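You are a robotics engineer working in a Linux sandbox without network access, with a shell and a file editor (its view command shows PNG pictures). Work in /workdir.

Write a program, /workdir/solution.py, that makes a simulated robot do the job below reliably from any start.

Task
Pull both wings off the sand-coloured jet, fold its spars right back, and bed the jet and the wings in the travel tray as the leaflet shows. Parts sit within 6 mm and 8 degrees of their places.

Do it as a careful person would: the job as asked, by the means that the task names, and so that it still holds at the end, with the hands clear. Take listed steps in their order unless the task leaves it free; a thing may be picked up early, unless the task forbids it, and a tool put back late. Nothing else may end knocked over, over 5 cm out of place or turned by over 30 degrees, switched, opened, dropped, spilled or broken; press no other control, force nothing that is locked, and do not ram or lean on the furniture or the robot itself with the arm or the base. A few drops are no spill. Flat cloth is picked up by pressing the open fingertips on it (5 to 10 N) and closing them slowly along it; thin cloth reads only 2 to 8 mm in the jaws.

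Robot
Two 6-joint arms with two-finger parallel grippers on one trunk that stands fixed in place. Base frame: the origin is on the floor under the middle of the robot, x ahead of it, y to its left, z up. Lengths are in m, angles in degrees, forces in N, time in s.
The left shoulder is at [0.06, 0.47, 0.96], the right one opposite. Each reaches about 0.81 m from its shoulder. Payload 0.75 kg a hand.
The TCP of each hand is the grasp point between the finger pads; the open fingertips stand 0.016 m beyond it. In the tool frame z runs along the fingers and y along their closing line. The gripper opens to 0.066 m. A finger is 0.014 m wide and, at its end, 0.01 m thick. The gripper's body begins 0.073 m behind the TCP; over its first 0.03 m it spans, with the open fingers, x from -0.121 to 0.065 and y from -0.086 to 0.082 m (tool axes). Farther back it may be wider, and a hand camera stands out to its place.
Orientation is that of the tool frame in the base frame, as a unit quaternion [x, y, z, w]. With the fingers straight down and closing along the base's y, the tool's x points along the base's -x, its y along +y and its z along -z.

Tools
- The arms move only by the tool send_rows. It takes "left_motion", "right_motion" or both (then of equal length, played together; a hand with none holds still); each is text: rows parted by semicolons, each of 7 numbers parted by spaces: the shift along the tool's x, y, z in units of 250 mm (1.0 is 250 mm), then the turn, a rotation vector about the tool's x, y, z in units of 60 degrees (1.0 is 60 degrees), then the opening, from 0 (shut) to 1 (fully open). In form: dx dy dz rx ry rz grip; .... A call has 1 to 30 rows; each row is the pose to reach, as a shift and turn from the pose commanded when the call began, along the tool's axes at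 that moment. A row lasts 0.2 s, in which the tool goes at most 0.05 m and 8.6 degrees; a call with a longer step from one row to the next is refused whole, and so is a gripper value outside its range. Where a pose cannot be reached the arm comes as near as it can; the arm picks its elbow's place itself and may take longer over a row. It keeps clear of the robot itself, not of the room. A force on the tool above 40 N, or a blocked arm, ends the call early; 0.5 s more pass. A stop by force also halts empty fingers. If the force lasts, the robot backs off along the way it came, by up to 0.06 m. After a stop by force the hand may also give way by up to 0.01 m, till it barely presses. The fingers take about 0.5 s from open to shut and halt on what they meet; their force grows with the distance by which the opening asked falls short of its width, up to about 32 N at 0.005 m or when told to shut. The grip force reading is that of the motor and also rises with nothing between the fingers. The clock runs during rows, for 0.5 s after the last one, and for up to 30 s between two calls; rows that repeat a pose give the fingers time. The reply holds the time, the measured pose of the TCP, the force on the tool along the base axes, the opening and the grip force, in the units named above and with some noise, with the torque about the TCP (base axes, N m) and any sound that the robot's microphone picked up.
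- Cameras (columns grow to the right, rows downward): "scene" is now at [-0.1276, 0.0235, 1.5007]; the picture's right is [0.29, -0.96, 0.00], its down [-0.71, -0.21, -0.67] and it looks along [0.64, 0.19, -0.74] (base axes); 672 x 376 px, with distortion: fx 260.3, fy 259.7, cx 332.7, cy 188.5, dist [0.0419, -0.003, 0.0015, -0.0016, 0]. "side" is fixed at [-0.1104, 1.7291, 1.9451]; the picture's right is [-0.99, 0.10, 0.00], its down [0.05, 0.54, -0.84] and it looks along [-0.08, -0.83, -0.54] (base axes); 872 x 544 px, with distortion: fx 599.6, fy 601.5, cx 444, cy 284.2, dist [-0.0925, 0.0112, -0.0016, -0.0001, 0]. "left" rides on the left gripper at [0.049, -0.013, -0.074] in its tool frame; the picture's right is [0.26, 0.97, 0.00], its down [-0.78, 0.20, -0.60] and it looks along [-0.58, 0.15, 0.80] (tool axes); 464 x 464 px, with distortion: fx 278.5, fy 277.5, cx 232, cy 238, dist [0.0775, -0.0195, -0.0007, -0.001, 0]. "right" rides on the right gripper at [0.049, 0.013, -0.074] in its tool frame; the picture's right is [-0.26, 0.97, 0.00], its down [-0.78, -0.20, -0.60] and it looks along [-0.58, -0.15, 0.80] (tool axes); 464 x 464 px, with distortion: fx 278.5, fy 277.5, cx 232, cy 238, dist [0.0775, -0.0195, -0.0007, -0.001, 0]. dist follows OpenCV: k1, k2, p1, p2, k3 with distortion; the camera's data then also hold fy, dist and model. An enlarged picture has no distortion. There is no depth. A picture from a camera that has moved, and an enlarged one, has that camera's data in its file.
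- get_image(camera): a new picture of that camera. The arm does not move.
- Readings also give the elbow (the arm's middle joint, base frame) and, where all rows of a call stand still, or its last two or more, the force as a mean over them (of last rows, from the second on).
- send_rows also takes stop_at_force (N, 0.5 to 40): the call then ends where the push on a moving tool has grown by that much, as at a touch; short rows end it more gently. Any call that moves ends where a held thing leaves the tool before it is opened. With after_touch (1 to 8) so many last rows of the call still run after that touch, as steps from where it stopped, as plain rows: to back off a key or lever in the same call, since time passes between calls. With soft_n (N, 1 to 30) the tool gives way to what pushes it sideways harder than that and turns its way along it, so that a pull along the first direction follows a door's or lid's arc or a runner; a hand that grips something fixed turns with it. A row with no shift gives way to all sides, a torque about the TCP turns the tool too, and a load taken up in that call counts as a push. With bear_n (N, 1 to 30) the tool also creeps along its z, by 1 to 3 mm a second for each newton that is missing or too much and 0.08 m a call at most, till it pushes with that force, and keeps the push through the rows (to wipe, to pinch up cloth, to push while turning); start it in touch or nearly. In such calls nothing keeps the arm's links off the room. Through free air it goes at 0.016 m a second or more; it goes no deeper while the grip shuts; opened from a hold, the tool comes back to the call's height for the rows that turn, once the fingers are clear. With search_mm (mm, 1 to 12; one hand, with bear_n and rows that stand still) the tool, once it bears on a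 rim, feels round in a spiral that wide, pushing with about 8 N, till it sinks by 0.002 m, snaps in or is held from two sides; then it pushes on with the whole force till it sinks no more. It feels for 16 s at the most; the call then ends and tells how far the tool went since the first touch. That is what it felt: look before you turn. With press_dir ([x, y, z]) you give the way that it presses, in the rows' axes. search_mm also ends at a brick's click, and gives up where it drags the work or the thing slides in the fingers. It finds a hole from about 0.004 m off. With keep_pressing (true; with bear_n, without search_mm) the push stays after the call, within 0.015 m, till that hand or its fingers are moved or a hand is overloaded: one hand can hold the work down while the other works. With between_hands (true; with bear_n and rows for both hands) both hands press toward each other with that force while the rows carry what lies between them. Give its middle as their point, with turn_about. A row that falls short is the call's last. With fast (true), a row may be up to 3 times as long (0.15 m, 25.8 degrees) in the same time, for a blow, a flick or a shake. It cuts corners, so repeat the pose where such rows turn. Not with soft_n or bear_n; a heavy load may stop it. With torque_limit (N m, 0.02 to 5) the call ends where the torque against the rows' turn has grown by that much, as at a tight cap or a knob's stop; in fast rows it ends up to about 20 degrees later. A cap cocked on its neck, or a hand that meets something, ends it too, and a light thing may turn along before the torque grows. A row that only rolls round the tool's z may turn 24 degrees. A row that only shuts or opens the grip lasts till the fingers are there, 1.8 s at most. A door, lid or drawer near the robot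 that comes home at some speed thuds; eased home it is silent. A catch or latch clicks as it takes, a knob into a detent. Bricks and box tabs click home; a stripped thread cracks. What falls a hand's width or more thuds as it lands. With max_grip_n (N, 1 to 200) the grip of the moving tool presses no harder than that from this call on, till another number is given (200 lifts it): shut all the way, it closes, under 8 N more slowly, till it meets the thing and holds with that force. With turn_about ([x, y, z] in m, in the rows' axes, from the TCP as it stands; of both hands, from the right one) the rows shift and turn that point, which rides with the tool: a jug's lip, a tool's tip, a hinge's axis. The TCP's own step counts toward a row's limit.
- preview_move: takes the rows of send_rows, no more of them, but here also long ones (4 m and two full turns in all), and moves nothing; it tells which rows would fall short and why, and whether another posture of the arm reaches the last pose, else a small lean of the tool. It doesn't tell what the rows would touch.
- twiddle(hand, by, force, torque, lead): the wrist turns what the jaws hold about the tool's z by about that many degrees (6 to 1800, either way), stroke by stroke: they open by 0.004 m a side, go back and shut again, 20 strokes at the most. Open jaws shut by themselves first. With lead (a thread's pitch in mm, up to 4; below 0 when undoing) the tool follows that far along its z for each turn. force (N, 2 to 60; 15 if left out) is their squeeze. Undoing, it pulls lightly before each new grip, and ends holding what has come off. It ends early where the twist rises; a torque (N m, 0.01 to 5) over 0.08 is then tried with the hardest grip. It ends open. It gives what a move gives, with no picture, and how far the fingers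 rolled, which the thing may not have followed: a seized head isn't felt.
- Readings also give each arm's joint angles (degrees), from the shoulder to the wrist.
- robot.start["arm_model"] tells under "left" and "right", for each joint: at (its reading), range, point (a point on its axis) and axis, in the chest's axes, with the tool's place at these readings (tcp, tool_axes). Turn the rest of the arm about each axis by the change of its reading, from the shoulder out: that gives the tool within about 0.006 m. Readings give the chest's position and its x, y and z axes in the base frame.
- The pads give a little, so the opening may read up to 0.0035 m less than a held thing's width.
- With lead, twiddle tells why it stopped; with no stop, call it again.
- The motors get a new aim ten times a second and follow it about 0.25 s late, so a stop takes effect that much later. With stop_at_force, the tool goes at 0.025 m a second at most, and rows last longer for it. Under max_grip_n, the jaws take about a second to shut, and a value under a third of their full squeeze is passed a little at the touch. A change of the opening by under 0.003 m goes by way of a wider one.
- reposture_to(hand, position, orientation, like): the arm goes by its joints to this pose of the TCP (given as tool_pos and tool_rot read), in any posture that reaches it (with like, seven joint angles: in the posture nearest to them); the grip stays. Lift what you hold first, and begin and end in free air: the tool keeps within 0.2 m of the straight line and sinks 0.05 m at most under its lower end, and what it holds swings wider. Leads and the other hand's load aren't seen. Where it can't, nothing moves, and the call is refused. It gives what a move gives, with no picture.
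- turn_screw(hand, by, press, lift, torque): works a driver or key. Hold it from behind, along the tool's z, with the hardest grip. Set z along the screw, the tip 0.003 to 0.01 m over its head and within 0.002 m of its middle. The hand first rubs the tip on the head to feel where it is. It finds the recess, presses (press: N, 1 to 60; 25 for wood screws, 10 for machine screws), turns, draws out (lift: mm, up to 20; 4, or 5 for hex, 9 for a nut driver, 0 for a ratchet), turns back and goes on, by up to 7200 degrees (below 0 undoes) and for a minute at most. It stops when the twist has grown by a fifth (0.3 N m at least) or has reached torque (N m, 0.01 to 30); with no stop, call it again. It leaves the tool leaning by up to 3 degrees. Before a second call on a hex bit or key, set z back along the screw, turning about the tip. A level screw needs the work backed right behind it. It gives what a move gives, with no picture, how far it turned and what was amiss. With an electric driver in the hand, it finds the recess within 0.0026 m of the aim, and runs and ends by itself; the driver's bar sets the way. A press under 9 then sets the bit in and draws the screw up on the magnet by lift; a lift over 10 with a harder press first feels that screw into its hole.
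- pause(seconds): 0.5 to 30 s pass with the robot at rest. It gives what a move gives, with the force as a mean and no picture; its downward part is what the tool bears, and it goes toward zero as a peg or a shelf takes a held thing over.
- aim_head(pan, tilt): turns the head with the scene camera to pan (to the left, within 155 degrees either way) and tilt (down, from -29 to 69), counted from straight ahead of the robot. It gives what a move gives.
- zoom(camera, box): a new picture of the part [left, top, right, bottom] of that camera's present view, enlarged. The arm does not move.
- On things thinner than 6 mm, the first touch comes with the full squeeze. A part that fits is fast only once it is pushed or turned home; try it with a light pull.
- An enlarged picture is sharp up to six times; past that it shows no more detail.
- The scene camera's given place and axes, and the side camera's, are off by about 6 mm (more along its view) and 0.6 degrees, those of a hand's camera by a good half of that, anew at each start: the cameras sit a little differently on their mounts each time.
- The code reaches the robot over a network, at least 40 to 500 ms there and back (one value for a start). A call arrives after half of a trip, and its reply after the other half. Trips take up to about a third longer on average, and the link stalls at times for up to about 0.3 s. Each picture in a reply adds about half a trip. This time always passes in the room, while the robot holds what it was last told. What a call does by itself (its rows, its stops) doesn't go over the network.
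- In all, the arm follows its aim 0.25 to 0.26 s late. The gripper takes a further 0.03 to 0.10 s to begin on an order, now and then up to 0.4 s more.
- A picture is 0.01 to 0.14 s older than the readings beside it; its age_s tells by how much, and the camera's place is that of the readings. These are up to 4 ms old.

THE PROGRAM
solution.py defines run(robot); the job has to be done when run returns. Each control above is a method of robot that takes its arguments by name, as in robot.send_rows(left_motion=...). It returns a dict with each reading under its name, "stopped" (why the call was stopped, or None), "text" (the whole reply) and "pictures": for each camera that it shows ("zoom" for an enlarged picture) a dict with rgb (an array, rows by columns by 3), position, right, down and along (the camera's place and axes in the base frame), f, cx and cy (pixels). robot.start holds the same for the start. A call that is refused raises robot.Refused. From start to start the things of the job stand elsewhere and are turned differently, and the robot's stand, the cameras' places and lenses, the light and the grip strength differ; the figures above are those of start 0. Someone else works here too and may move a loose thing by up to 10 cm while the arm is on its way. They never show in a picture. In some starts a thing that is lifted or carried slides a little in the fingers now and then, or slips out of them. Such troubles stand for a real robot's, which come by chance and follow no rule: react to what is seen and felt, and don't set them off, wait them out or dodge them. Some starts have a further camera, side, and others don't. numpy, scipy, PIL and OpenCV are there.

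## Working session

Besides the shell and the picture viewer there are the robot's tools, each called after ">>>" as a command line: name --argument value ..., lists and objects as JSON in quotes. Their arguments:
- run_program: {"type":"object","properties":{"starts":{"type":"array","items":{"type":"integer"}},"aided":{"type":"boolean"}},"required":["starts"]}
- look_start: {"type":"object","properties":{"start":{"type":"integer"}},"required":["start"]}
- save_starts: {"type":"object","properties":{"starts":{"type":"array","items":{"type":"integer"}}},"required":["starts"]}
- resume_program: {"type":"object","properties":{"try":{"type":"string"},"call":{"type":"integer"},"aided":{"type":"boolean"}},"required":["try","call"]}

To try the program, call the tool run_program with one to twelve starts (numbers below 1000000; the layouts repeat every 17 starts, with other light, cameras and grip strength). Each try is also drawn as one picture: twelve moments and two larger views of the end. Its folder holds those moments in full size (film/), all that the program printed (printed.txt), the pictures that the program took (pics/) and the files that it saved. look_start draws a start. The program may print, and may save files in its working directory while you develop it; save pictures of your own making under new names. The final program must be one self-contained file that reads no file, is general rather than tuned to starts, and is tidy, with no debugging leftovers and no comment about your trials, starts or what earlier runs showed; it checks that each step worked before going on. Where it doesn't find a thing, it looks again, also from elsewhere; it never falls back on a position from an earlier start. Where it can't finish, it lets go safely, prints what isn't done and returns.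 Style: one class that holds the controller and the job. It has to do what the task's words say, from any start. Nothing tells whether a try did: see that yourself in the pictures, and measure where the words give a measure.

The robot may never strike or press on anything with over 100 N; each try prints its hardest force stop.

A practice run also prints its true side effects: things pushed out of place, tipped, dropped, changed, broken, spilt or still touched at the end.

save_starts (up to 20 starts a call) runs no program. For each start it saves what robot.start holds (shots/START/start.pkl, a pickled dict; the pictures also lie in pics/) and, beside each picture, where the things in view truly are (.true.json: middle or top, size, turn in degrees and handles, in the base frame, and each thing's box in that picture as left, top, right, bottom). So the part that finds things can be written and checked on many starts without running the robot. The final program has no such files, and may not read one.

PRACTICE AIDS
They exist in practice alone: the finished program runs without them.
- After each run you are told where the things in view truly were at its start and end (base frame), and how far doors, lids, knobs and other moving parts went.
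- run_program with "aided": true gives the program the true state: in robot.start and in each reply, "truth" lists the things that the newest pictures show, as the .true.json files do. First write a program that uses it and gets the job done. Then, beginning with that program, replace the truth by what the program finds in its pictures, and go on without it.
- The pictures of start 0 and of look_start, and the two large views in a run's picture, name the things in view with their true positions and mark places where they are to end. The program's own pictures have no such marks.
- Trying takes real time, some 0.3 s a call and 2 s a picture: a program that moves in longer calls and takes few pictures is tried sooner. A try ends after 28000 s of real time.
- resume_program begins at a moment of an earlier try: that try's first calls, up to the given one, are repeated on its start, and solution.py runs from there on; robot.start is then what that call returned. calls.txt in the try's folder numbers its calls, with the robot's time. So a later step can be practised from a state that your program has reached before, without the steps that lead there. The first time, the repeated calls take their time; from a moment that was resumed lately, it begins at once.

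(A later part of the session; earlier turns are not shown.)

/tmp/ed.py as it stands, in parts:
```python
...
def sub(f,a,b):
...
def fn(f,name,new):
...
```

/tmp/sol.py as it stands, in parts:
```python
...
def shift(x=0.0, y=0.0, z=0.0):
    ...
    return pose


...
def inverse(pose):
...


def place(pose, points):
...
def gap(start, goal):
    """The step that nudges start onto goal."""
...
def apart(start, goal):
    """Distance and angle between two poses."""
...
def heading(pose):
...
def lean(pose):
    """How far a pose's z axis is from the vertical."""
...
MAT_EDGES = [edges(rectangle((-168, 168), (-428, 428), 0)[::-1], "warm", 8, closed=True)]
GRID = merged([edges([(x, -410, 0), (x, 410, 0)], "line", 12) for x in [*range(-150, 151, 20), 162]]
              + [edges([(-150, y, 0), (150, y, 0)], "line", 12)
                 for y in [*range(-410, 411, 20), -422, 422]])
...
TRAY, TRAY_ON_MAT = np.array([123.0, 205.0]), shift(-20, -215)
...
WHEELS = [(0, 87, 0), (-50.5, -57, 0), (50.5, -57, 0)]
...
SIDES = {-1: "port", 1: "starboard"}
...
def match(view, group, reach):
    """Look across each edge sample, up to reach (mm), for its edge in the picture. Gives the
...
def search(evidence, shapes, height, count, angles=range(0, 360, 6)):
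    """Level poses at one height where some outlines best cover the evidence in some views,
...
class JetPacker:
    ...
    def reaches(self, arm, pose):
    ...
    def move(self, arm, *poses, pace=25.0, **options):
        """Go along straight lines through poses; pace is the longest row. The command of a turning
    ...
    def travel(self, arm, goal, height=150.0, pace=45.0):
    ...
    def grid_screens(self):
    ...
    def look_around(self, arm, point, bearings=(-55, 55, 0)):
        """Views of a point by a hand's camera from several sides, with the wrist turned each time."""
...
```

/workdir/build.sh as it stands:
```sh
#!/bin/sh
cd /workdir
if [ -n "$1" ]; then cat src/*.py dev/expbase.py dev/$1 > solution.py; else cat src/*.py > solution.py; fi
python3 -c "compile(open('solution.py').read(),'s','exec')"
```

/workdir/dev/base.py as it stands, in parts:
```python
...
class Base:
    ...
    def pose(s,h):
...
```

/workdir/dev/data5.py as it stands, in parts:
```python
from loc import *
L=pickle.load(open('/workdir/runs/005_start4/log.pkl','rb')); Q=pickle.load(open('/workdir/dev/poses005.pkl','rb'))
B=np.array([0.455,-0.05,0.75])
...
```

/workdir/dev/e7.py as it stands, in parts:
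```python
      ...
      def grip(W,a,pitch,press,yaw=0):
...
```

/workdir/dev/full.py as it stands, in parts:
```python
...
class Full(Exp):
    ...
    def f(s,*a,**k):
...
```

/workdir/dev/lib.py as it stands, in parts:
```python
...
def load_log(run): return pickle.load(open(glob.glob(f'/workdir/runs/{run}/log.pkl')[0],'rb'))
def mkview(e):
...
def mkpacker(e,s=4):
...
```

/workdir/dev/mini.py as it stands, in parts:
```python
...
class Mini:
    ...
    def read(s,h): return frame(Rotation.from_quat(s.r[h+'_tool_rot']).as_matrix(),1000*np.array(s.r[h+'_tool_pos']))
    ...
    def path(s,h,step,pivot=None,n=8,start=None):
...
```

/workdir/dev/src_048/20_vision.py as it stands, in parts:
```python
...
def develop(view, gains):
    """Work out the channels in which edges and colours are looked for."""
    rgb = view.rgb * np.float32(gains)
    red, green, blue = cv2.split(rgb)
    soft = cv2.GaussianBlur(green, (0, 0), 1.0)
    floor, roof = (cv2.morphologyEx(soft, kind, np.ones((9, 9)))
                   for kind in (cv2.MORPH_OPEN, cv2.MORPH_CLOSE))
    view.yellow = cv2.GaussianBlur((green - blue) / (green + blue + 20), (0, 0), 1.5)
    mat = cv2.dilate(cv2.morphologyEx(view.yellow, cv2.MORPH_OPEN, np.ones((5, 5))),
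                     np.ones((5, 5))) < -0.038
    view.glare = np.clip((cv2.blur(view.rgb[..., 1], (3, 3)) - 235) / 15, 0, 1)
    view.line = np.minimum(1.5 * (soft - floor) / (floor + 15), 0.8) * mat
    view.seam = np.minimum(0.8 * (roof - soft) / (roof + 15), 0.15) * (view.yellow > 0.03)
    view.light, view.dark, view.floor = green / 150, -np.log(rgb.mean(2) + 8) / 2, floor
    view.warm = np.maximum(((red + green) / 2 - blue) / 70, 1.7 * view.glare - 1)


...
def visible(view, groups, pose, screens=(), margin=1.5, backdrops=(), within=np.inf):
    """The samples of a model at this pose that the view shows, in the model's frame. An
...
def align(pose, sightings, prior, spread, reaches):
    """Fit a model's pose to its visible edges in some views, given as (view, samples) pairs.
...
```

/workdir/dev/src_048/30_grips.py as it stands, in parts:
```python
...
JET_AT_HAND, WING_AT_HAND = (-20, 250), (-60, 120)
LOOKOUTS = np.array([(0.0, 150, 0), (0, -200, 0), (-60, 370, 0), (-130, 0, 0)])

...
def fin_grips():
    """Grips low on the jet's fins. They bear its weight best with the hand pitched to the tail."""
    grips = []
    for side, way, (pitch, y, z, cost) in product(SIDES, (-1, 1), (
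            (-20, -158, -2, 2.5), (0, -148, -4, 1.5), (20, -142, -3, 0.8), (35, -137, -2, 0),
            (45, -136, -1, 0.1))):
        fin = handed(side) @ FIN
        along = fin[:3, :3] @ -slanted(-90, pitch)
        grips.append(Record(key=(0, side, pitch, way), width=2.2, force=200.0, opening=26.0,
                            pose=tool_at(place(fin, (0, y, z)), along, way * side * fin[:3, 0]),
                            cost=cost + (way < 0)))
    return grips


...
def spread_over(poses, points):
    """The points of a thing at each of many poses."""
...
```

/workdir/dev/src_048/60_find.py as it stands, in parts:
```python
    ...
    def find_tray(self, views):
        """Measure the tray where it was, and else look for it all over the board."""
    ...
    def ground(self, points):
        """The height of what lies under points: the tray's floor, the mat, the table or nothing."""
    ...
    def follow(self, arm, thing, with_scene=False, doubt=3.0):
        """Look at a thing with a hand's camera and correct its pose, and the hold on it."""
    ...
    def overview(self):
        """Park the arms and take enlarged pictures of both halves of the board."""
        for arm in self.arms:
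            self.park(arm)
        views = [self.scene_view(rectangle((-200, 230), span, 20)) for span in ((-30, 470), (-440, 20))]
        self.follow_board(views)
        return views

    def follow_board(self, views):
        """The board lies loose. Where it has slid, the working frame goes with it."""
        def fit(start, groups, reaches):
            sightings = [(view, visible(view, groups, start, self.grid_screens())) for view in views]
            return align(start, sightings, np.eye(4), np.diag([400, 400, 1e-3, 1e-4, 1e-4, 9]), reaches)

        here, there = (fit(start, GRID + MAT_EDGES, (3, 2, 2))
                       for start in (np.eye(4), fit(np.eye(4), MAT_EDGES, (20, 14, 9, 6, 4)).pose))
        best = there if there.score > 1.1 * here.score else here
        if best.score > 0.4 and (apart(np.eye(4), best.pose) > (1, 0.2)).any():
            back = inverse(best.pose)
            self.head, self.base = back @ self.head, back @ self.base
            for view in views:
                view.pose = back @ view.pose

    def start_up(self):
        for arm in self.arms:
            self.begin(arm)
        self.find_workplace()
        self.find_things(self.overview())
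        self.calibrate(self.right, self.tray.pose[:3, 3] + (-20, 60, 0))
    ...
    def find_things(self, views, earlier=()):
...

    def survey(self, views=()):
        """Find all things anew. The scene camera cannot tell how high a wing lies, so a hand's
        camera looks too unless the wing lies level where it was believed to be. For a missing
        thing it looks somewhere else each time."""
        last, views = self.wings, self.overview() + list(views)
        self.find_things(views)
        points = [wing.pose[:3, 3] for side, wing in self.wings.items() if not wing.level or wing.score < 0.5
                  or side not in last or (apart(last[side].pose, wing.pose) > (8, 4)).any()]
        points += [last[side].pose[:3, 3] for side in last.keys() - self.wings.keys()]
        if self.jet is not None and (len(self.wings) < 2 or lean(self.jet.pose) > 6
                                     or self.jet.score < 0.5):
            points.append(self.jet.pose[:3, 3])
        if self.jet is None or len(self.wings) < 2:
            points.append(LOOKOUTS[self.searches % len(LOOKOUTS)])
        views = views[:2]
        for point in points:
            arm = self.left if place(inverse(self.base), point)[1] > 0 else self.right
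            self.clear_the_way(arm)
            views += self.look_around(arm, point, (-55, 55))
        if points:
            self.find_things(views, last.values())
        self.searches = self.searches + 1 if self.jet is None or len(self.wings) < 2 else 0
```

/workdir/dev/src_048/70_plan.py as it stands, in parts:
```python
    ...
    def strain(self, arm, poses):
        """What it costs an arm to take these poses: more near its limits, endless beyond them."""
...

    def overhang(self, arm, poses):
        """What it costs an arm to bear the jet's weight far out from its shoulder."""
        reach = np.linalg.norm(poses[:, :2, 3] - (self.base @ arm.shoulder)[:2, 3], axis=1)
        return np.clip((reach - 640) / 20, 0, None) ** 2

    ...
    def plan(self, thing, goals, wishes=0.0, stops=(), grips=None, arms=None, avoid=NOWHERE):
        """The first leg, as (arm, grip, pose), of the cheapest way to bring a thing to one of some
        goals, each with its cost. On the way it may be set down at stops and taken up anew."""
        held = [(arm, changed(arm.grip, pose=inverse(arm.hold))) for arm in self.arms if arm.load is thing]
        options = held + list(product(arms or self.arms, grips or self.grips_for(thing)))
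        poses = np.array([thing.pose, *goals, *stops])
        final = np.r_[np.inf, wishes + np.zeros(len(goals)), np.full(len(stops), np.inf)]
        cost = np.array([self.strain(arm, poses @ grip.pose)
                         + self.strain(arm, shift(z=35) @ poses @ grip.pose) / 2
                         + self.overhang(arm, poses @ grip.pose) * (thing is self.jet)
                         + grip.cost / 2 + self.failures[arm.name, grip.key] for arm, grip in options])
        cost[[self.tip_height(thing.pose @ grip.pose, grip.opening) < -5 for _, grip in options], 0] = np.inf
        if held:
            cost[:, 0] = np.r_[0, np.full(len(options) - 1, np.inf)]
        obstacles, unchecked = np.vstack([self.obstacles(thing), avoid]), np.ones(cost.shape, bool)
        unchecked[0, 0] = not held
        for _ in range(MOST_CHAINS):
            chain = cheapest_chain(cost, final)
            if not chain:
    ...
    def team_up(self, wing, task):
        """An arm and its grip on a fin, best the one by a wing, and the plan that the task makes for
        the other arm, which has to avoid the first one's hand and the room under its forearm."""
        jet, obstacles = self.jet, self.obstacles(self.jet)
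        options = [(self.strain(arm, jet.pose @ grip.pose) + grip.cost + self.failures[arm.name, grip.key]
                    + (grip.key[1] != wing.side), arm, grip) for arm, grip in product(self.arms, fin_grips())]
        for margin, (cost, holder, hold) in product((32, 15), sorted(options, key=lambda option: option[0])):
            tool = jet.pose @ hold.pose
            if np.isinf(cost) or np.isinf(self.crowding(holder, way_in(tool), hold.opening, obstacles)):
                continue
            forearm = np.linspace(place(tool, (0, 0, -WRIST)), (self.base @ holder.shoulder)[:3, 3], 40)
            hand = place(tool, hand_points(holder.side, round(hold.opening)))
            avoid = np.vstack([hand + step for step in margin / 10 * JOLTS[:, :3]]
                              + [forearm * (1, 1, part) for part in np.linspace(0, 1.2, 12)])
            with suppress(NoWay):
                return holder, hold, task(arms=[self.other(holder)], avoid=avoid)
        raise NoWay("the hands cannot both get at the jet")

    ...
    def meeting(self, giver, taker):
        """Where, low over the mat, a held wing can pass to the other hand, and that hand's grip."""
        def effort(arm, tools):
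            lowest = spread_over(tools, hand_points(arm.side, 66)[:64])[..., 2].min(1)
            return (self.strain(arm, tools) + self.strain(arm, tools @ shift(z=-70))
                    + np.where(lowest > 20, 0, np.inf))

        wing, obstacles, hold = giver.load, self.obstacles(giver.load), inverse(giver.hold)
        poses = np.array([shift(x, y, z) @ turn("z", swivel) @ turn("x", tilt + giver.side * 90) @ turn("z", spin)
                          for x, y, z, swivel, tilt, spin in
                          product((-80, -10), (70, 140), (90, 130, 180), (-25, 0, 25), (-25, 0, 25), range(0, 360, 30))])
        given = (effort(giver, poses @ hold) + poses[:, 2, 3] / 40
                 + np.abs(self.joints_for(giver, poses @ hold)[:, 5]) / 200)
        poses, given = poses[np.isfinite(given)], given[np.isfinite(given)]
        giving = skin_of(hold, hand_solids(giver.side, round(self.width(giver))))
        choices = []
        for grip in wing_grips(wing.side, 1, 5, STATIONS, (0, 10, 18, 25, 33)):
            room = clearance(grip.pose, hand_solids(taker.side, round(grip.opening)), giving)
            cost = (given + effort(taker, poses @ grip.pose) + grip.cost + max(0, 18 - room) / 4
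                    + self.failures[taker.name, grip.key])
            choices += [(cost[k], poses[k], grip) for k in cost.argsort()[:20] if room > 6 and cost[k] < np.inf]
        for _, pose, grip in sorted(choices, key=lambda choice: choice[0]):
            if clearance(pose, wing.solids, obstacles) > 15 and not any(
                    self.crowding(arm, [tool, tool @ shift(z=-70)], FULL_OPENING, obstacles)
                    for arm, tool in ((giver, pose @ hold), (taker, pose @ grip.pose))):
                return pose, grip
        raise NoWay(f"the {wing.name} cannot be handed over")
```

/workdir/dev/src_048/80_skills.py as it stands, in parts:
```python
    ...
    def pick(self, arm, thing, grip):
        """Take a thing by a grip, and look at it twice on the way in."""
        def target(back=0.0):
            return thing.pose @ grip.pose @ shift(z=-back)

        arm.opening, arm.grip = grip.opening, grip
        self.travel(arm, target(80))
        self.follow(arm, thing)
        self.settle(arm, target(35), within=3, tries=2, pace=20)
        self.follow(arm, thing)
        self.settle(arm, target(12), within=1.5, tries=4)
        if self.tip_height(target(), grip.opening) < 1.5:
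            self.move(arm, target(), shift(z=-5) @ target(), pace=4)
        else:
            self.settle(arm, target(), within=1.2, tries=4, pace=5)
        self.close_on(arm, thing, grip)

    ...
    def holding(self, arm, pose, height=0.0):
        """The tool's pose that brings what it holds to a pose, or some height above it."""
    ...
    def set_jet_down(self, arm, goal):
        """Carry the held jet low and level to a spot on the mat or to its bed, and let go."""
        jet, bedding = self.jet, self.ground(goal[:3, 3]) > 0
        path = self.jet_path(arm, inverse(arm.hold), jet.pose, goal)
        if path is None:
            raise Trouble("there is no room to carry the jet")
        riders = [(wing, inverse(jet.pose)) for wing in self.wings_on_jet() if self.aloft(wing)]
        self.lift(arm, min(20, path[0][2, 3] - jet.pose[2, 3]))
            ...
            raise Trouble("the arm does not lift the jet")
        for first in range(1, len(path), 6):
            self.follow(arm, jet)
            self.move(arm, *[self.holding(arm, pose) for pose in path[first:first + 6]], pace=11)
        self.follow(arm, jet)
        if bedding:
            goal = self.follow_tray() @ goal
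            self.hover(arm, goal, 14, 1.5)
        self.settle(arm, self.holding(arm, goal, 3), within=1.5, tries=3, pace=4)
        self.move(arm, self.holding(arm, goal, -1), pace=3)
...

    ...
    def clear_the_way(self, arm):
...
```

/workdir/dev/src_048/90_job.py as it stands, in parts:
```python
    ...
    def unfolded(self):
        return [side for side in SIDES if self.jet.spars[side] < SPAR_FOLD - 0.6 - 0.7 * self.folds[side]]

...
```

```bash
cd /workdir; cat runs/050_start*/grips.txt | sed 's/right/r/; s/left/l/; s/, / /g' | sort -k1,1n -k2,2n | cut -c1-75
```

```text
# 35 -124 trouble the fingers missed the jet
# 35 -130 trouble the l arm did not get where it was sent
# 35 -130 trouble the l arm did not get where it was sent
# 35 -137 trouble the l arm did not get where it was sent
20 -142 l -1 1 w 2.0 gf 28.6 held 29.3 t0 0 [3 0 5]
20 -142 l -1 1 w 2.0 gf 32.0 held None t0 1 [3 5]
20 -142 l -1 1 w 2.1 gf 22.0 held 22.3 t0 0 [1 1 1 1 5]
20 -142 l -1 1 w 2.2 gf 26.6 held 27.0 t0 1 [5 2 5]
20 -142 l -1 1 w 2.2 gf 28.6 held 29.3 t0 1 [3 1 5]
20 -142 l 1 1 w 2.0 gf 33.1 held None t0 1 [4 5]
20 -134 l -1 1 w 2.0 gf 33.3 held None t0 0 [2 4]
20 -134 l -1 1 w 2.1 gf 21.7 held 8.7 t0 4 [1 4 5 5 5 5 4 5]
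20 -134 l -1 1 w 2.2 gf 29.6 held 28.6 t0 1 [4 1 5]
20 -134 l 1 1 w 1.8 gf 28.9 held 29.9 t0 1 [4 1 6]
20 -134 l 1 1 w 2.1 gf 32.0 held 10.0 t0 2 [1 3 4 3 3 4 3 3]
20 -134 l 1 1 w 2.2 gf 26.7 held 26.8 t0 0 [3 1 4]
35 -137 l -1 1 w 2.0 gf 32.1 held 19.8 t0 1 [6 2 2 4]
35 -137 l -1 1 w 2.1 gf 21.7 held 21.9 t0 1 [5 1 1 1 5]
35 -137 l -1 1 w 2.2 gf 27.1 held 8.5 t0 3 [5 4 5 5 5 5 5 5]
35 -137 l -1 1 w 2.3 gf 29.3 held 29.2 t0 1 [5 1 4]
35 -137 l 1 1 w 2.0 gf 33.2 held 19.9 t0 1 [4 2 4]
35 -130 l -1 1 w 1.9 gf 28.7 held 18.5 t0 1 [5 1 3 5]
35 -130 l -1 1 w 1.9 gf 33.4 held 20.3 t0 0 [5 1 1 4]
35 -130 l -1 1 w 2.1 gf 32.2 held 19.6 t0 0 [5 1 1 5]
35 -130 l 1 1 w 1.7 gf 27.5 held 26.8 t0 1 [4 1 4]
35 -124 l -1 1 w 1.9 gf 32.8 held 20.8 t0 0 [5 2 3]
35 -124 l -1 1 w 2.1 gf 28.5 held 29.2 t0 1 [6 1 5]
35 -124 l -1 1 w 2.2 gf 22.1 held 22.2 t0 1 [5 1 1 1 5]
35 -124 l -1 1 w 2.4 gf 29.2 held 29.2 t0 1 [6 1 6]
35 -124 l 1 1 w 1.8 gf 26.9 held 27.1 t0 0 [5 1 5]
45 -142 l -1 1 w 1.8 gf 31.9 held None t0 0 [5 5]
45 -142 l -1 1 w 1.9 gf 33.4 held None t0 0 [5 4]
45 -142 l -1 1 w 2.2 gf 28.7 held 29.0 t0 1 [4 1 4]
45 -142 l 1 1 w 2.2 gf 27.2 held 27.0 t0 0 [4 0 4]
45 -142 r -1 1 w 2.1 gf 22.4 held 21.8 t0 0 [4 0 0 0 4]
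45 -142 r -1 1 w 2.1 gf 28.5 held 28.8 t0 1 [6 1 4]
45 -136 l -1 1 w 2.0 gf 29.3 held 29.0 t0 1 [4 1 5]
45 -136 l 1 1 w 1.8 gf 32.8 held 20.0 t0 1 [5 1 2 4]
45 -136 l 1 1 w 2.1 gf 26.9 held 16.7 t0 0 [5 0 2 5]
45 -136 l 1 1 w 2.1 gf 31.9 held 19.5 t0 1 [7 1 1 4]
45 -136 r -1 1 w 2.1 gf 28.6 held 29.1 t0 1 [6 1 4]
45 -136 r -1 1 w 2.3 gf 21.1 held 21.8 t0 1 [2 1 1 1 4]
45 -130 l -1 1 w 1.9 gf 29.0 held 18.1 t0 0 [5 0 1 1 5]
45 -130 l -1 1 w 2.2 gf 27.4 held 16.5 t0 1 [5 1 1 2 5]
45 -130 l 1 1 w 2.0 gf 33.3 held 19.7 t0 0 [5 0 0 4]
45 -130 l 1 1 w 2.1 gf 32.1 held 20.2 t0 0 [0 1 1 4]
45 -130 r -1 1 w 2.0 gf 28.9 held 17.7 t0 1 [7 1 1 2 5]
45 -130 r -1 1 w 2.5 gf 22.1 held 21.5 t0 1 [3 1 0 0 4]
55 -139 l -1 -1 w 1.9 gf 32.0 held 20.1 t0 0 [1 0 1 5]
55 -139 l -1 -1 w 1.9 gf 32.8 held 19.9 t0 0 [0 2 3]
55 -139 l -1 -1 w 2.0 gf 27.1 held 27.1 t0 0 [0 0 5]
55 -139 l -1 -1 w 2.1 gf 29.0 held 28.3 t0 0 [0 1 4]
55 -139 r -1 -1 w 2.1 gf 22.6 held 22.3 t0 1 [0 1 1 1 4]
55 -139 r -1 -1 w 2.1 gf 28.7 held 29.0 t0 0 [1 0 4]
55 -133 l -1 -1 w 1.9 gf 32.5 held 20.2 t0 0 [1 1 1 4]
55 -133 l -1 -1 w 2.1 gf 29.0 held 29.3 t0 1 [1 1 4]
55 -133 l -1 -1 w 2.2 gf 31.9 held 20.1 t0 0 [0 1 1 5]
55 -133 l -1 -1 w 2.4 gf 27.3 held 16.3 t0 0 [0 1 1 1 5]
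55 -133 r -1 -1 w 2.2 gf 21.8 held 22.1 t0 1 [2 1 1 1 5]
55 -133 r -1 -1 w 2.2 gf 29.2 held 17.9 t0 0 [0 0 1 1 4]
63 -140 l -1 -1 w 1.7 gf 28.9 held 29.7 t0 1 [1 1 4]
63 -140 l -1 -1 w 2.1 gf 26.7 held 27.0 t0 0 [0 0 5]
63 -140 l -1 -1 w 2.1 gf 31.9 held None t0 1 [1 4]
63 -140 l -1 -1 w 2.1 gf 32.9 held None t0 0 [1 4]
63 -140 r -1 -1 w 2.1 gf 29.1 held 29.0 t0 0 [1 0 4]
63 -140 r -1 -1 w 2.3 gf 22.0 held 9.3 t0 5 [1 5 5 5 5 5 6 6]
```

```bash
cd /workdir; grep -h -B7 "did not get where" runs/050_start*/res.txt | grep -v "view\|follow\|jaws" | cut -c1-150 | head -14; python3 - <<'EOF'
import sys; sys.path.insert(0,'/workdir/dev')
from ed import *
sub('30_grips.py','''            (-20, -158, -2, 2.5), (0, -148, -4, 1.5), (20, -142, -3, 0.8), (35, -137, -2, 0),
            (45, -136, -1, 0.1))):''','''            (-20, -158, -2, 4.5), (0, -148, -4, 3.5), (20, -138, -3, 2.5), (35, -132, -2, 1.2),
            (45, -131, -1, 0), (55, -133, 0, 0))):''')
sub('30_grips.py','cost=cost + (way < 0)','cost=cost + 0.5 * (way < 0)')
EOF
cd dev; (timeout 550 python3 t66.py 0 1 2 3 4 5 6 7 8 > /tmp/a.txt 2>&1 &  timeout 550 python3 t66.py 9 10 11 12 13 14 15 16 > /tmp/b.txt 2>&1; wait); cat /tmp/a.txt /tmp/b.txt | grep -i "^[0-9]\|jet\|NOWAY\|LONG\|iter" | sed 's/  */ /g' | cut -c1-110 | tr '\n' ';' | sed 's/;\([0-9]\)/\n\1/g'
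```

```text
[108   228s] settle [-13.5 155.5  62.1] x2 miss [-0.1 -0.1 -0.1 -0.1  0.2 -0. ] F[-1.7 -2.6 -1.7]
[109   231s] RELEASE right 60
[114   237s] plan jet left (0, -1, 35, 1) -> [ 33.6 303.7   0. ] h-5 t0 0.0s
[117   249s] PICK left jet (0, -1, 35, 1)
[119   257s]   !! Trouble the left arm did not get where it was sent
--
[136   236s] settle [ -7.8 176.8  71.9] x2 miss [ 0.2 -0.6 -0.4 -0.2 -0.  -0. ] F[ 3.6 -5.7 -2.5]
[137   237s] RELEASE left 60
[142   243s] plan jet left (0, -1, 35, 1) -> [ 34.9 304.2   0. ] h-5 t0 0.0s
[142   243s] PICK left jet (0, -1, 35, 1)
[143   246s]   !! Trouble the left arm did not get where it was sent
--
[349   527s] settle [-10.  162.9  62.8] x1 miss [ 0.9 -0.8 -0.1 -0.2  0.  -0.1] F[-1.9 -2.9 -2. ]
[350   529s] RELEASE right 60
0; NOWAY pry the hands cannot both get at the jet; jet l(-1, 0, 1)->[-60. 260. 0.]-15 0.2s; fingers jet left lean 0 [ -7. -59. 0.]; fingers jet left lean 12 [-20. -56. 0.]; jet l(-1, 45, -1)->[-20. 80. 0.]-75 0.6s; jet r(1, 35, -1)->[ -20. -215. 7.]0 0.2s
1; iterations 159 3.6; NOWAY take_off no way was found to move the starboard wing; jet l(1, -20, 1)->[ 20. 320. 0.]-15 0.2s; iterations 288 4.6; fingers jet left lean 0 [ -7. -59. 0.]; fingers jet left lean 12 [-20. -56. 0.]; jet l(-1, 45, 1)->[-80. 300. 0.]-15 0.3s; jet r(1, 45, 1)->[ -20. -215. 7.]0 0.2s
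2; fingers jet left lean 0 [ 21. -57. 0.]; fingers jet left lean 24 [ 4. -59. 0.]; jet l(-1, -20, 1)->[-80. 180. 0.]-60 0.9s; jet r(1, 35, -1)->[ -20. -215. 7.]0 0.2s; iterations 270 2.7; iterations 236 2.1
3; fingers jet left lean 0 [ 1. -59. 0.]; fingers jet left lean 12 [-16. -57. 0.]; jet r(-1, 45, 1)->[ -20. -215. 7.]0 0.1s
4; fingers jet left lean 0 [-35. -53. 0.]; fingers jet left lean 12 [-42. -40. 0.]; jet l(-1, 45, 1)->[-80. 300. 0.]-15 0.5s; jet r(1, 45, 1)->[ -20. -215. 7.]0 0.1s
5; fingers jet left lean 0 [ 60. -17. 0.]; fingers jet left lean 12 [ 51. -33. 0.]; jet l(-1, -20, 1)->[-20. 80. 0.]-75 1.5s; jet r(1, 35, -1)->[ -20. -215. 7.]0 0.2s
6; fingers jet left lean 0 [-31. -54. 0.]; fingers jet left lean 24 [-37. -45. 0.]; jet l(-1, 45, 1)->[-80. 280. 0.]-15 0.4s; jet r(1, 45, 1)->[ -20. -215. 7.]0 0.1s
7; fingers jet left lean 0 [ -7. -59. 0.]; fingers jet left lean 12 [-20. -56. 0.]; jet l(-1, 45, -1)->[-20. 80. 0.]-75 1.2s; jet r(1, 35, -1)->[ -20. -215. 7.]0 0.3s
8; fingers jet left lean 0 [ 4. -58. 0.]; fingers jet left lean 12 [-11. -59. 0.]; jet l(-1, 20, 1)->[-120. 300. 0.]15 0.3s; jet r(-1, 45, 1)->[ -20. -215. 7.]0 0.2s
9; fingers jet left lean 0 [ 14. -57. 0.]; fingers jet left lean 34 [ 1. -56. 0.]; jet l(-1, -20, 1)->[-80. 160. 0.]-75 1.4s; jet r(1, 35, -1)->[ -20. -215. 7.]0 0.2s; NOWAY stow no way was found to move the starboard wing
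10; NOWAY take_off no way was found to move the starboard wing; jet r(-1, 45, 1)->[-60. 260. 0.]0 0.2s; fingers jet left lean 0 [ 9. -58. 0.]; fingers jet left lean 12 [ -7. -57. 0.]; jet r(-1, 45, 1)->[ -20. -215. 7.]0 0.2s
11; NOWAY take_off no way was found to move the starboard wing; jet l(-1, -20, 1)->[-60. 280. 0.]120 0.2s; fingers jet left lean 12 [49. 36. 0.]; fingers jet left lean 0 [58. 23. 0.]; iterations 133 3.1; jet l(1, 20, 1)->[ 40. 160. 0.]-75 3.1s; jet r(1, 35, -1)->[ -20. -215. 7.]0 0.3s
12; fingers jet left lean 0 [-14. -59. 0.]; fingers jet left lean 24 [-26. -54. 0.]; jet r(-1, 45, -1)->[ -20. -215. 7.]0 0.1s
13; fingers jet left lean 0 [-52. -40. 4.]; fingers jet left lean 24 [-57. -27. 4.]; jet l(-1, 45, 1)->[-80. 300. 0.]-15 0.5s; jet r(1, 45, 1)->[ -20. -215. 7.]0 0.1s; NOWAY stow no way was found to move the starboard wing; NOWAY stow no way was found to move the starboard wing; NOWAY stow no way was found to move the starboard wing; NOWAY lay_aside no way was found to move the starboard wing; NOWAY stow no way was found to move the starboard wing; NOWAY lay_aside no way was found to move the starboard wing; NOWAY stow no way was found to move the starboard wing; NOWAY lay_aside no way was found to move the starboard wing; NOWAY stow no way was found to move the starboard wing; NOWAY lay_aside no way was found to move the starboard wing; NOWAY stow no way was found to move the starboard wing; NOWAY lay_aside no way was found to move the starboard wing; NOWAY stow no way was found to move the starboard wing; NOWAY lay_aside no way was found to move the starboard wing
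14; NOWAY take_off no way was found to move the starboard wing; fingers jet left lean 0 [-26. -56. 0.]; NOWAY take_off no way was found to move the starboard wing; fingers jet left lean 34 [-29. -53. 0.]; NOWAY take_off no way was found to move the starboard wing; jet l(-1, 45, 1)->[-40. 220. 0.]-30 0.6s; jet r(1, 45, -1)->[ -20. -215. 7.]0 0.1s
15; iterations 176 3.1; iterations 516 3.5; NOWAY pry the hands cannot both get at the jet; jet l(-1, 0, 1)->[-60. 340. 0.]-30 0.1s; fingers jet left lean 0 [-23. -57. 0.]; fingers jet left lean 12 [-36. -51. 0.]; jet r(1, 45, -1)->[ -20. -215. 7.]0 0.7s
16; fingers jet left lean 0 [ 9. -58. 0.]; fingers jet left lean 24 [ -5. -56. 0.]; jet l(-1, 0, 1)->[-120. 200. 0.]15 0.3s; jet r(-1, 45, 1)->[ -20. -215. 7.]0 0.1s;
```

```bash
cd /workdir; grep -l "did not get where" runs/0[45]*_start*/res.txt | tr '\n' ' '; cat > dev/t74.py <<'EOF'
from lib import *
import re
for r in glob.glob('/workdir/runs/050_start*'):
    for l in open(r+'/res.txt'):
        if 'did not get where' in l:
            n=int(re.match(r'\[ *(\d+)',l).group(1)); M=pickle.load(open(r+'/moves.pkl','rb'))
            for m in M:
                if n-1<=m['n']<=n: print(r[-8:],m['n'],m['arm'],m['rows'],'from',m['read0'].round(),'aim',m['aim'].round(),'read',m['read'].round(),gap(m['A'],m['R']).round(),m['F'])
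EOF
cd dev; python3 t74.py | sed 's/\.//g; s/  */ /g'
```

```text
runs/050_start25/res.txt runs/050_start8/res.txt _start25 119 left 31 from [ 0 -30 123 -0 88 0] aim [-57 70 12 33 118 44] read [-58 70 17 32 116 43] [ -4 2 -23 2 1 -0] [ 24 -38 -18]
0_start8 143 left 9 from [-56 66 25 30 110 43] aim [-57 70 12 33 117 44] read [-57 69 19 32 114 42] [ -4 2 -22 2 1 -0] [ 35 -62 -18]
0_start8 360 left 32 from [ -0 -30 123 0 88 -0] aim [-58 70 12 33 117 45] read [-58 69 16 33 115 44] [ -3 1 -11 1 1 -0] [ 07 -06 03]
```

```bash
cd /workdir; grep -n "reaches(" src/*.py; python3 - <<'EOF'
import sys; sys.path.insert(0,'/workdir/dev')
from ed import *
sub('30_grips.py','''(-20, -158, -2, 4.5), (0, -148, -4, 3.5), (20, -138, -3, 2.5), (35, -132, -2, 1.2),''','''(-20, -158, -2, 4.5), (0, -148, -4, 3.8), (20, -138, -3, 3), (35, -132, -2, 2),''')
sub('70_plan.py','''        cost = np.array([self.strain(arm, poses @ grip.pose)
                         + self.strain(arm, shift(z=35) @ poses @ grip.pose) / 2
                         + self.overhang(arm, poses @ grip.pose) * (thing is self.jet)
''','''        cost = np.array([self.effort(arm, poses @ grip.pose)
                         + self.overhang(arm, poses @ grip.pose) * (thing is self.jet)
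''')
sub('70_plan.py','''    def overhang(self''','''    def effort(self, arm, poses):
        """What it costs an arm to take these poses, to lift from them and to draw back from them."""
        return (self.strain(arm, poses) + self.strain(arm, shift(z=35) @ poses) / 2
                + self.strain(arm, poses @ shift(z=-50)) / 10)

    def overhang(self''')
sub('70_plan.py','''        options = [(self.strain(arm, jet.pose @ grip.pose) + grip.cost + self.failures[arm.name, grip.key]
''','''        options = [(self.effort(arm, jet.pose @ grip.pose) + grip.cost / 2 + self.failures[arm.name, grip.key]
''')
sub('70_plan.py','def effort(arm, tools):','def burden(arm, tools):')
sub('70_plan.py','given = (effort(giver','given = (burden(giver')
sub('70_plan.py','given + effort(taker','given + burden(taker')
sub('80_skills.py','''        self.travel(arm, target(80))
''','''        self.travel(arm, target(80 if self.reaches(arm, target(80)) else 50))
''')
EOF
cd dev; (timeout 550 python3 t66.py 0 1 2 3 4 5 6 7 8 > /tmp/a.txt 2>&1 &  timeout 550 python3 t66.py 9 10 11 12 14 15 16 13 > /tmp/b.txt 2>&1; wait); cat /tmp/a.txt /tmp/b.txt | grep -v "fingers" | sed 's/  */ /g; s/no way was found to move//; s/starboard/stbd/; s/ wing//; s/\.\([] ]\)/\1/g; s/, /,/g; s/ [0-9.]*s$//' | cut -c1-70 | uniq | tr '\n' ';' | sed 's/;\([0-9]\)/\n\1/g' | cut -c1-520
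```

```text
src/40_robot.py:71:    def reaches(self, arm, pose):
0; NOWAY pry the hands cannot both get at the jet; jet l(-1,0,1)->[-60 260 0]-15; hold right (0,1,45,1); off stbd [ 99 -26 0] l(5,25,1)->[119 170 44]-3 t3; stbd l(5,25,1)->[-100 380 2]-90; jet r(-1,45,1)->[ -20 -215 7]0; port l(-8,0,-1)->[-120 80 2]-105; port r(-8,18,-1)->[-90 -84 22]-90; stbd l(-8,0,1)->[-120 80 2]90; stbd r(-8,25,1)->[ 50 -84 22]90
1; iterations 159 3.5; NOWAY take_off  the stbd; jet l(1,-20,1)->[ 20 320 0]-15; iterations 282 5.0; off stbd [-10 -17 17] r(50,-30,1)->[-77 182 58]-68 t8; stbd r(50,-30,1)->[ 0 80 2]-150; jet l(-1,45,1)->[-80 300 0]-15; jet r(1,45,1)->[ -20 -215 7]0; stbd l(5,0,1)->[-120 80 2]30; stbd r(-8,18,1)->[ 50 -84 22]90; port l(-8,0,-1)->[-120 80 2]-105; port r(-8,18,-1)->[-90 -84 22]-90
2; jet l(-1,-20,1)->[-80 180 0]-60; jet r(1,35,-1)->[ -20 -215 7]0; port l(-8,0,-1)->[-120 80 2]-105; port r(-8,25,-1)->[-90 -84 22]-90; iterations 270 3.2; stbd l(-30,33,-1)->[-120 80 2]30; iterations 239 2.2; stbd r(-8,25,-1)->[ 50 -84 30]90 t4
3; off port [-34 0 2] l(5,0,-1)->[-142 167 59]1 t10; port l(5,0,-1)->[-100 380 2]-75; jet r(-1,45,1)->[ -20 -215 7]0; stbd l(-20,33,1)->[-100 60 2]-15; stbd r(-8,18,1)->[ 50 -84 22]90; port l(-8,0,1)->[-120 140 2]-105; port r(-8,18,-1)->[-90 -84 22]-90
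4; jet l(-1,45,1)->[-80 300 0]-15; jet r(1,45,1)->[ -20 -215 7]0; port l(-8,0,-1)->[-120 80 2]-105; stbd l(-8,25,1)->[-20 60 2]15; stbd r(-8,18,1)->[ 50 -84 22]90; port r(-8,18,-1)->[-90 -84 22]-90
5; jet l(-1,-20,1)->[-20 80 0]-75; jet r(1,35,-1)->[ -20 -215 7]0; stbd l(-30,40,1)->[-120 60 2]15; stbd r(5,25,-1)->[ 50 -84 22]90; port l(-8,0,-1)->[-120 80 2]-105; port r(-8,18,-1)->[-90 -84 22]-90
6; jet l(-1,45,1)->[-80 280 0]-15; jet r(1,45,1)->[ -20 -215 7]0; port l(-8,0,-1)->[-120 80 2]-105; stbd l(-8,25,1)->[-20 60 2]15; stbd r(-8,18,1)->[ 50 -84 22]90; port r(-8,18,-1)->[-90 -84 22]-90
7; off port [ 0 0 18] l(5,0,-1)->[-114 172 71]9; port l(5,0,-1)->[-60 380 2]60; jet l(-1,20,1)->[-100 220 0]0; jet r(-1,45,-1)->[ -20 -215 7]0; flip 0.2s (1,22,40,-1) (1,-30,25,-1) [-80 70 90] leans [51,66] [-31 3; stbd r(-30,25,-1)->[-120 80 2]90; stbd r(-8,25,1)->[ 50 -84 22]90; port l(-8,0,-1)->[-120 80 2]-105; port r(-8,18,-1)->[-90 -84 22]-90
8; jet l(-1,20,1)->[-120 300 0]15; jet r(-1,45,1)->[ -20 -215 7]0; port l(-8,0,-1)->[-120 80 2]-105; stbd l(-20,25,1)->[-20 80 2]15; port r(5,25,-1)->[-90 -84 22]-90; stbd r(-8,18,1)->[ 50 -84 22]90
9; jet l(-1,-20,1)->[-80 260 0]0; jet r(-1,45,1)->[ -20 -215 7]0; port l(5,0,-1)->[-120 80 2]-105; port r(-8,18,-1)->[-90 -84 22]-90; NOWAY stow  the stbd; stbd l(-30,33,-1)->[-120 60 2]15; stbd r(-8,25,1)->[ 50 -84 22]90
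10; off port [-76 -16 0] l(-8,0,-1)->[-186 153 47]0; port l(-8,0,-1)->[-60 380 2]165; NOWAY take_off  the stbd; jet r(-1,45,1)->[-60 260 0]0; off stbd [ 76 -16 0] l(-20,33,1)->[136 188 47]0; stbd l(-20,33,1)->[ 80 380 2]-60; jet r(-1,45,1)->[ -20 -215 7]0; port l(5,0,-1)->[-120 80 2]-105; port r(-8,18,-1)->[-90 -84 22]-90; stbd l(-8,10,-1)->[-120 80 2]30; stbd r(-8,18,1)->[ 50 -84 22]90
11; NOWAY take_off  the stbd; jet l(-1,-20,1)->[-60 280 0]120; off stbd [-27 47 3] l(5,0,1)->[ 21 488 46]86 t4; stbd l(5,0,1)->[-120 380 2]-165; iterations 133 3.4; jet l(-1,-20,1)->[-40 260 0]-15; jet r(-1,45,1)->[ -20 -215 7]0; port l(5,0,-1)->[-120 80 2]-105; port r(-8,18,-1)->[-90 -84 22]-90; stbd l(-8,10,-1)->[-120 80 2]30; stbd r(-8,18,1)->[ 50 -84 22]90
12; jet r(-1,45,-1)->[ -20 -215 7]0; stbd l(-20,25,1)->[-120 60 2]15; stbd r(-8,18,1)->[ 50 -84 22]90; flip 0.3s (-1,22,0,-1) (-1,-20,33,1) [-10 70 130] leans [65,83] [-33 ; port r(-20,33,1)->[-120 80 2]-90; port r(-8,18,-1)->[-90 -84 22]-90
14; NOWAY take_off  the stbd; jet l(-1,45,1)->[-40 220 0]-30; off stbd [ 0 0 50] l(22,40,1)->[ 9 109 70]1 t25; stbd l(22,40,1)->[-60 380 2]-90; jet r(1,45,-1)->[ -20 -215 7]0; port l(-8,0,1)->[-120 80 2]-105; port r(-8,18,-1)->[-90 -84 22]-90; stbd l(-8,0,1)->[-120 80 2]90; stbd r(-8,25,1)->[ 50 -84 22]90
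15; iterations 174 3.1; loose 3.7s port [-23 19 2] l(36,-42,1)->[-120 162 51]17 t4 right (0,1; iterations 491 4.1; put down; NOWAY pry the hands cannot both get at the jet; jet l(-1,0,1)->[-60 340 0]-30; hold right (0,1,45,-1); off stbd [ 64 -15 0] l(5,25,1)->[ 93 212 46]-2 t11; stbd l(5,25,1)->[120 380 2]0; jet r(1,45,-1)->[ -20 -215 7]0; port l(-8,0,-1)->[-120 140 2]-105; port r(-8,18,-1)->[-90 -84 22]-90; stbd l(-20,18,1)->[-120 80 2]0; stbd r(-8,18,1)->[ 50 -84 22]90
16; off port [-76 -16 0] l(-8,0,-1)->[-186 153 47]0; port l(-8,0,-1)->[-60 380 2]165; off stbd [ 76 -16 0] l(-20,40,1)->[206 153 47]0; stbd l(-20,40,1)->[-60 280 2]-60; jet l(-1,0,1)->[-120 200 0]15; jet r(-1,45,1)->[ -20 -215 7]0; stbd l(-8,0,1)->[-120 80 2]90; stbd r(-8,25,1)->[ 50 -84 22]90; port l(-8,0,-1)->[-120 80 2]-105; port r(-8,18,-1)->[-90 -84 22]-90
13; jet l(-1,45,1)->[-80 300 0]-15; jet r(1,45,1)->[ -20 -215 7]0; NOWAY stow  the stbd; port l(-8,0,-1)->[-120 80 2]-105; NOWAY stow  the stbd; port r(-8,18,-1)->[-90 -84 22]-90; NOWAY stow  the stbd; NOWAY lay_aside  the stbd; NOWAY stow  the stbd; NOWAY lay_aside  the stbd; NOWAY stow  the stbd; NOWAY lay_aside  the stbd; NOWAY stow  the stbd; NOWAY lay_aside  the stbd; NOWAY stow  the stbd; NOWAY lay_aside  the stbd; NOWAY stow  the stbd; NOWAY lay_aside  the stbd;
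```

```bash
cd /workdir; cat > dev/t75.py <<'EOF'
import glob,re,numpy as np
E=[];fin=[];first=[]
for r in sorted(glob.glob('/workdir/runs/04[578]_start*')):
    seq=[]
    for l in open(r+'/res.txt'):
        l=l.replace('np.float64','')
        m=re.search(r'= spars \{-1: \(?([-\d.]+)\)?, 1: \(?([-\d.]+)\)?\} \[([-\d.]+), ([-\d.]+)\]',l)
        if m: seq.append(list(map(float,m.groups())))
        m=re.search(r'\] FOLD (-?1)',l)
        if m: seq.append(int(m.group(1)))
    S=np.array([s for s in seq if isinstance(s,list)])
    if not len(S): continue
    fin.append((r[-12:],*S[-1,2:],sum(isinstance(s,int) for s in seq)))
    for k in (0,1):
        m=S[:,2+k]>44; 
        if 'start48' not in r: E+=list((S[m,k]-S[m,2+k]))
        after=[seq[i+1][2+k] for i,s in enumerate(seq[:-1]) if s==2*k-1 and isinstance(seq[i+1],list)]
        if after: first.append(after)
print(np.percentile(E,[0,1,5,25,50,75,95,99,100]).round(1))
print([f for f in fin if min(f[1:3])<47.4])
print(sorted(first,key=lambda a:a[0])[:40])
EOF
python3 dev/t75.py; grep -n "HALT" runs/048_start37/res.txt | cut -c1-200
```

```text
[-1.1 -0.5 -0.2  0.   0.3  0.5  0.9  1.   2. ]
[('/047_start37', np.float64(5.8), np.float64(-0.0), 0), ('/047_start85', np.float64(48.0), np.float64(47.2), 3), ('048_start112', np.float64(46.3), np.float64(47.8), 3)]
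[[0.1, 48.0], [0.5, 48.0], [0.8, 48.0], [44.6, 48.0], [44.8, 47.3], [44.9, 48.0], [45.1, 47.5, 48.0], [45.2, 46.3], [47.6], [47.9], [48.0], [48.0], [48.0], [48.0], [48.0], [48.0], [48.0], [48.0], [48.0], [48.0], [48.0], [48.0], [48.0], [48.0], [48.0], [48.0], [48.0], [48.0], [48.0], [48.0], [48.0], [48.0], [48.0], [48.0], [48.0], [48.0], [48.0, 48.0], [48.0], [48.0], [48.0]]
172:[280   896s]     HALT right ['stopped in row 19 (right hand): the held thing left the tool; the commanded pose is now the measured one'] [-1.8 -1.5  0.8]
237:[350  1054s]     HALT left ['stopped in row 9 (left hand): the held thing left the tool; the commanded pose is now the measured one'] [-0.8  2.   0.3]
323:[440  1248s]     HALT left ['stopped in row 1 (left hand): the force on the tool passed its limit at 40 N (the readings are from after the stop); the commanded pose is now the measured one'] [ 0.6
```

```bash
cd /workdir; awk '{n=$0; sub(/^\[ */,"",n); n=n+0; if((n>=425&&n<=443)) print}' runs/048_start37/res.txt | sed 's/  */ /g; s/ [0-9]*s\]/]/; s/np.float64//g' | cut -c1-170 | grep -v "view\|= tray"; grep -h "= spars\|FOLD" runs/048_start112/res.txt | sed 's/np.float64//g' | cut -c1-70 | head
```

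```text
[427] follow 0.87 n238 step[ 1.1 1. 0. -0.6 -0.2 0.1] starboard wing [ 51.1 -82.5 22.2] h89.9 t0.6 | err [ 1.1 -0.5 0.2] dh-0.1 tt0
[427] SURVEY .
[432] = jet [ -22.2 -214.5 6.8] h0.1 t0.2 | err [-1.3 -1.5 0.8] dh0.1 tt0
[432] = starboard wing [ 52.2 -82.7 21.1] h90.4 t0.2 | err [ 2.2 -0.7 -0.9] dh0.4 tt0 level1 sc0.88 w3.59
[432] = port wing [-62.8 367.6 2.6] h16.4 t0.2 | err [ 0.2 1.6 -0.4] dh-0.6 tt0 level1 sc0.92 w2.89
[432] = spars {-1: (48.5), 1: (47.5)} [48.0, 47.5] ['the port wing is not in its bed']
[432] STOW port wing
[432] plan port wing left (-1, -8, 0, -1) -> [-120. 120. 2.5] h-105 t0 2.0s
[432] PICK left port wing (-1, -8, 0, -1)
[435] follow 0.85 n125 step[-0.6 -0. 0.5 -0.2 -0.1 0.1] port wing [-63.4 367.6 3.1] h16.5 t0.3 | err [-0.4 1.6 0.1] dh-0.5 tt0
[436] settle [-54.1 363.4 51.6] x1 miss [ 0.6 0. -0.3 0.1 0.2 0. ] F[ 0.1 1.1 -0.3]
[437] follow 0.88 n127 step[ 0.1 0.1 0.1 -0.1 -0.1 0. ] port wing [-63.4 367.8 3.2] h16.5 t0.4 | err [-0.4 1.8 0.2] dh-0.5 tt0
[438] settle [-53.9 363.6 28.7] x1 miss [-0.6 0.1 0.1 0.1 -0.1 -0.1] F[-1.3 0.8 0. ]
[440] HALT left ['stopped in row 1 (left hand): the force on the tool passed its limit at 40 N (the readings are from after the stop); the commanded pose is now the measu
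[441] jaws 0.0 -> 43.7 gf 22.4 tool [-52. 363.4 17.8] F[ 1.7 -0.1 0.2]
[441] LIFT left 30
[443] follow 0.85 n116 step[ 5.3 -3.3 35. -1.3 -1. 0.3] port wing [-58.1 364.5 38.1] h16.8 t2.0 | err [-1.1 1.5 0.1] dh-0.2 tt1
[443] SET_WING_DOWN left .
[ 41   111s]     = spars {-1: (1.5), 1: (1.5)} [0.0, None] ['the port 
[ 75   179s]     = spars {-1: (2.0), 1: (-0.5)} [0.0, 0.0] ['the port 
[110   250s]     = spars {-1: (0.5), 1: (-0.5)} [0.0, 0.0] ['the port 
[110   250s] FOLD -1
[123   282s]     = spars {-1: (46.0), 1: (-0.5)} [45.2, 0.0] ['the por
[123   282s] FOLD -1
[136   311s]     = spars {-1: (47.0), 1: (-0.5)} [46.3, 0.0] ['the sta
[136   311s] FOLD 1
[149   344s]     = spars {-1: (47.0), 1: (48.0)} [46.3, 48.0] ['the je
[192   421s]     = spars {-1: (47.0), 1: (47.5)} [46.3, 47.8] ['the po
```

```bash
cd /workdir; cat > /tmp/e2.py <<'EOF'
import sys; sys.path.insert(0,'/workdir/dev')
from ed import *
sub('90_job.py','SPAR_FOLD - 0.6 - 0.7 * self.folds[side]','SPAR_FOLD - 0.6 - 0.3 * self.folds[side]')
sub('80_skills.py','''        for first in range(1, len(path), 6):
            self.follow(arm, jet)
            self.move(arm, *[self.holding(arm, pose) for pose in path[first:first + 6]], pace=11)
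        self.follow(arm, jet)
''','''        self.follow(arm, jet)
        while len(path) > 1:
            stage = int(np.clip((self.ground(spread_over(np.array(path), WHEELS)[:, 0]) <= 0).sum() - 1, 2, 5))
            self.move(arm, *[self.holding(arm, pose) for pose in path[:stage + 1]], pace=11)
            self.follow(arm, jet)
            path = path[stage:]
''')
sub('80_skills.py','''        """Carry the held jet low and level to a spot on the mat or to its bed, and let go."""''',
'''        """Carry the held jet low and level to a spot on the mat or to its bed, and let go. If it
        droops, its nose wheel may catch in the tray, so there it is levelled after short stages."""''')
fn('60_find.py','follow_board','''    def follow_board(self, views):
        """The board lies loose, and the tray rides on it. Where they have slid, the working frame
        goes with them."""
        def fit(start, groups, reaches):
            sightings = [(view, visible(view, groups, start, self.grid_screens())) for view in views]
            return align(start, sightings, start, np.diag([400, 400, 1e-3, 1e-4, 1e-4, 9]), reaches)

        self.find_tray(views)
        rough = fit(self.tray.pose @ inverse(TRAY_ON_MAT), MAT_EDGES, (20, 14, 9, 6, 4))
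        here, there = (fit(start, GRID + MAT_EDGES, (3, 2, 2)) for start in (np.eye(4), rough.pose))
        best = there if there.score > 1.1 * here.score else here
        slide = apart(np.eye(4), best.pose)
        if best.score > 0.4 and (slide > (1, 0.2)).any():
            back = inverse(best.pose)
            self.head, self.base = back @ self.head, back @ self.base
            for each in (self.tray, *views):
                each.pose = back @ each.pose
            for arm in self.arms:
                arm.doubt[:2, :2] += min(slide[0], 6) ** 2 * np.eye(2)
''')
fn('60_find.py','survey','''    def survey(self, views=()):
        """Find all things anew. The scene camera cannot tell how high a wing lies, so a hand's
        camera looks too unless the wing lies level where it was believed to be, and at the jet if
        that shows badly. For a missing thing it looks somewhere else each time."""
        last, views = self.wings, self.overview() + list(views)
        self.find_things(views)
        strays = {side: apart(last[side].pose, self.wings[side].pose)
                  if side in last and side in self.wings else np.full(2, np.inf) for side in SIDES}
        things = [wing for side, wing in self.wings.items()
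                  if not wing.level or wing.score < 0.5 or (strays[side] > (8, 4)).any()]
        things += [wing for side, wing in last.items() if strays[side][0] > 110]
        if self.jet is not None and (len(self.wings) < 2 or lean(self.jet.pose) > 6
                                     or self.jet.score < 0.5 or views[0].dazzled):
            things.append(self.jet)
        points = [thing.pose[:3, 3] for thing in things]
        if self.jet is None or len(self.wings) < 2 or self.searches:
            points.append(LOOKOUTS[self.searches % len(LOOKOUTS)])
        views = views[:2]
        for point in points:
            arm = self.left if place(inverse(self.base), point)[1] > 0 else self.right
            self.clear_the_way(arm)
            views += self.look_around(arm, point, (-55, 55))
        if points:
            self.find_things(views, last.values())
        self.searches = self.searches + 1 if self.jet is None or len(self.wings) < 2 else 0
''')
sub('30_grips.py','(0, -200, 0), (-60, 370, 0)','(-20, -110, 0), (-60, 370, 0)')
sub('20_vision.py','''    view.line = np.minimum(1.5''','''    view.dazzled = gains[1] < 0.8
    view.line = np.minimum(1.5''')
EOF
python3 /tmp/e2.py; cat > dev/t65.py <<'EOF'
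from lib import *
import re
for run in sys.argv[1:]:
    L=load_log(run); R=open(f'/workdir/runs/{run}/res.txt').read().split('\n'); out=[]
    marks=[(int(re.match(r'\[ *(\d+)',l).group(1)),l) for l in R if re.match(r'\[ *\d+ +\d+s\] (SURVEY| +\= spars)',l)]
    for (n0,a),(n1,b) in zip(marks,marks[1:]):
        if 'SURVEY' not in a or 'spars' not in b: continue
        idx=[i for i,e in enumerate(L) if n0<e['n']<=n1]
        p=mkpacker(L[idx[0]]); views=[mkview(L[i]) for i in idx[:2]]; p.head=np.eye(4)
        p.follow_board(views); out.append((n0,*(-p.head[:2,3]).round(),round(heading(p.head),1),*(p.tray.pose[:2,3]-(-20,-215)).round(),*(np.array(L[idx[0]]['truth']['travel board']['centre'][:2])*1e3)))
    o=np.array(out); print(run,len(o),'max',np.abs(o[:,1:6]).max(0))
    for r in o[np.abs(o[:,1:3]).max(1)>1.5][:5]: print('   ',r)
EOF
cd dev; timeout 550 python3 t65.py 048_start115 048_start48 048_start37 048_start49 048_start100 048_start118 047_start85 047_start83
```

```text
048_start115 31 max [  5.  100.    1.5  64.  317. ]
    [ 305.     5.   -89.    -1.5   13.     0.   462.  -138. ]
    [ 476.    1. -100.    0.   14.   -1.  462. -138.]
    [ 505.    1. -100.    0.   14.   -1.  462. -138.]
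    [ 539.    1. -100.    0.   14.   -1.  462. -138.]
    [ 618.    1. -100.    0.   15.   -1.  462. -138.]
048_start48 31 max [0. 0. 0. 2. 0.]
048_start37 14 max [0. 0. 0. 0. 0.]
048_start49 13 max [0. 0. 0. 1. 0.]
048_start100 13 max [0. 0. 0. 1. 0.]
048_start118 17 max [0. 0. 0. 1. 0.]
047_start85 25 max [0. 0. 0. 1. 0.]
047_start83 20 max [0. 0. 0. 1. 0.]
```

```bash
cd /workdir; ./build.sh full.py; rm -rf dev/src_051; cp -r src dev/src_051
```

```text
(no output)
```

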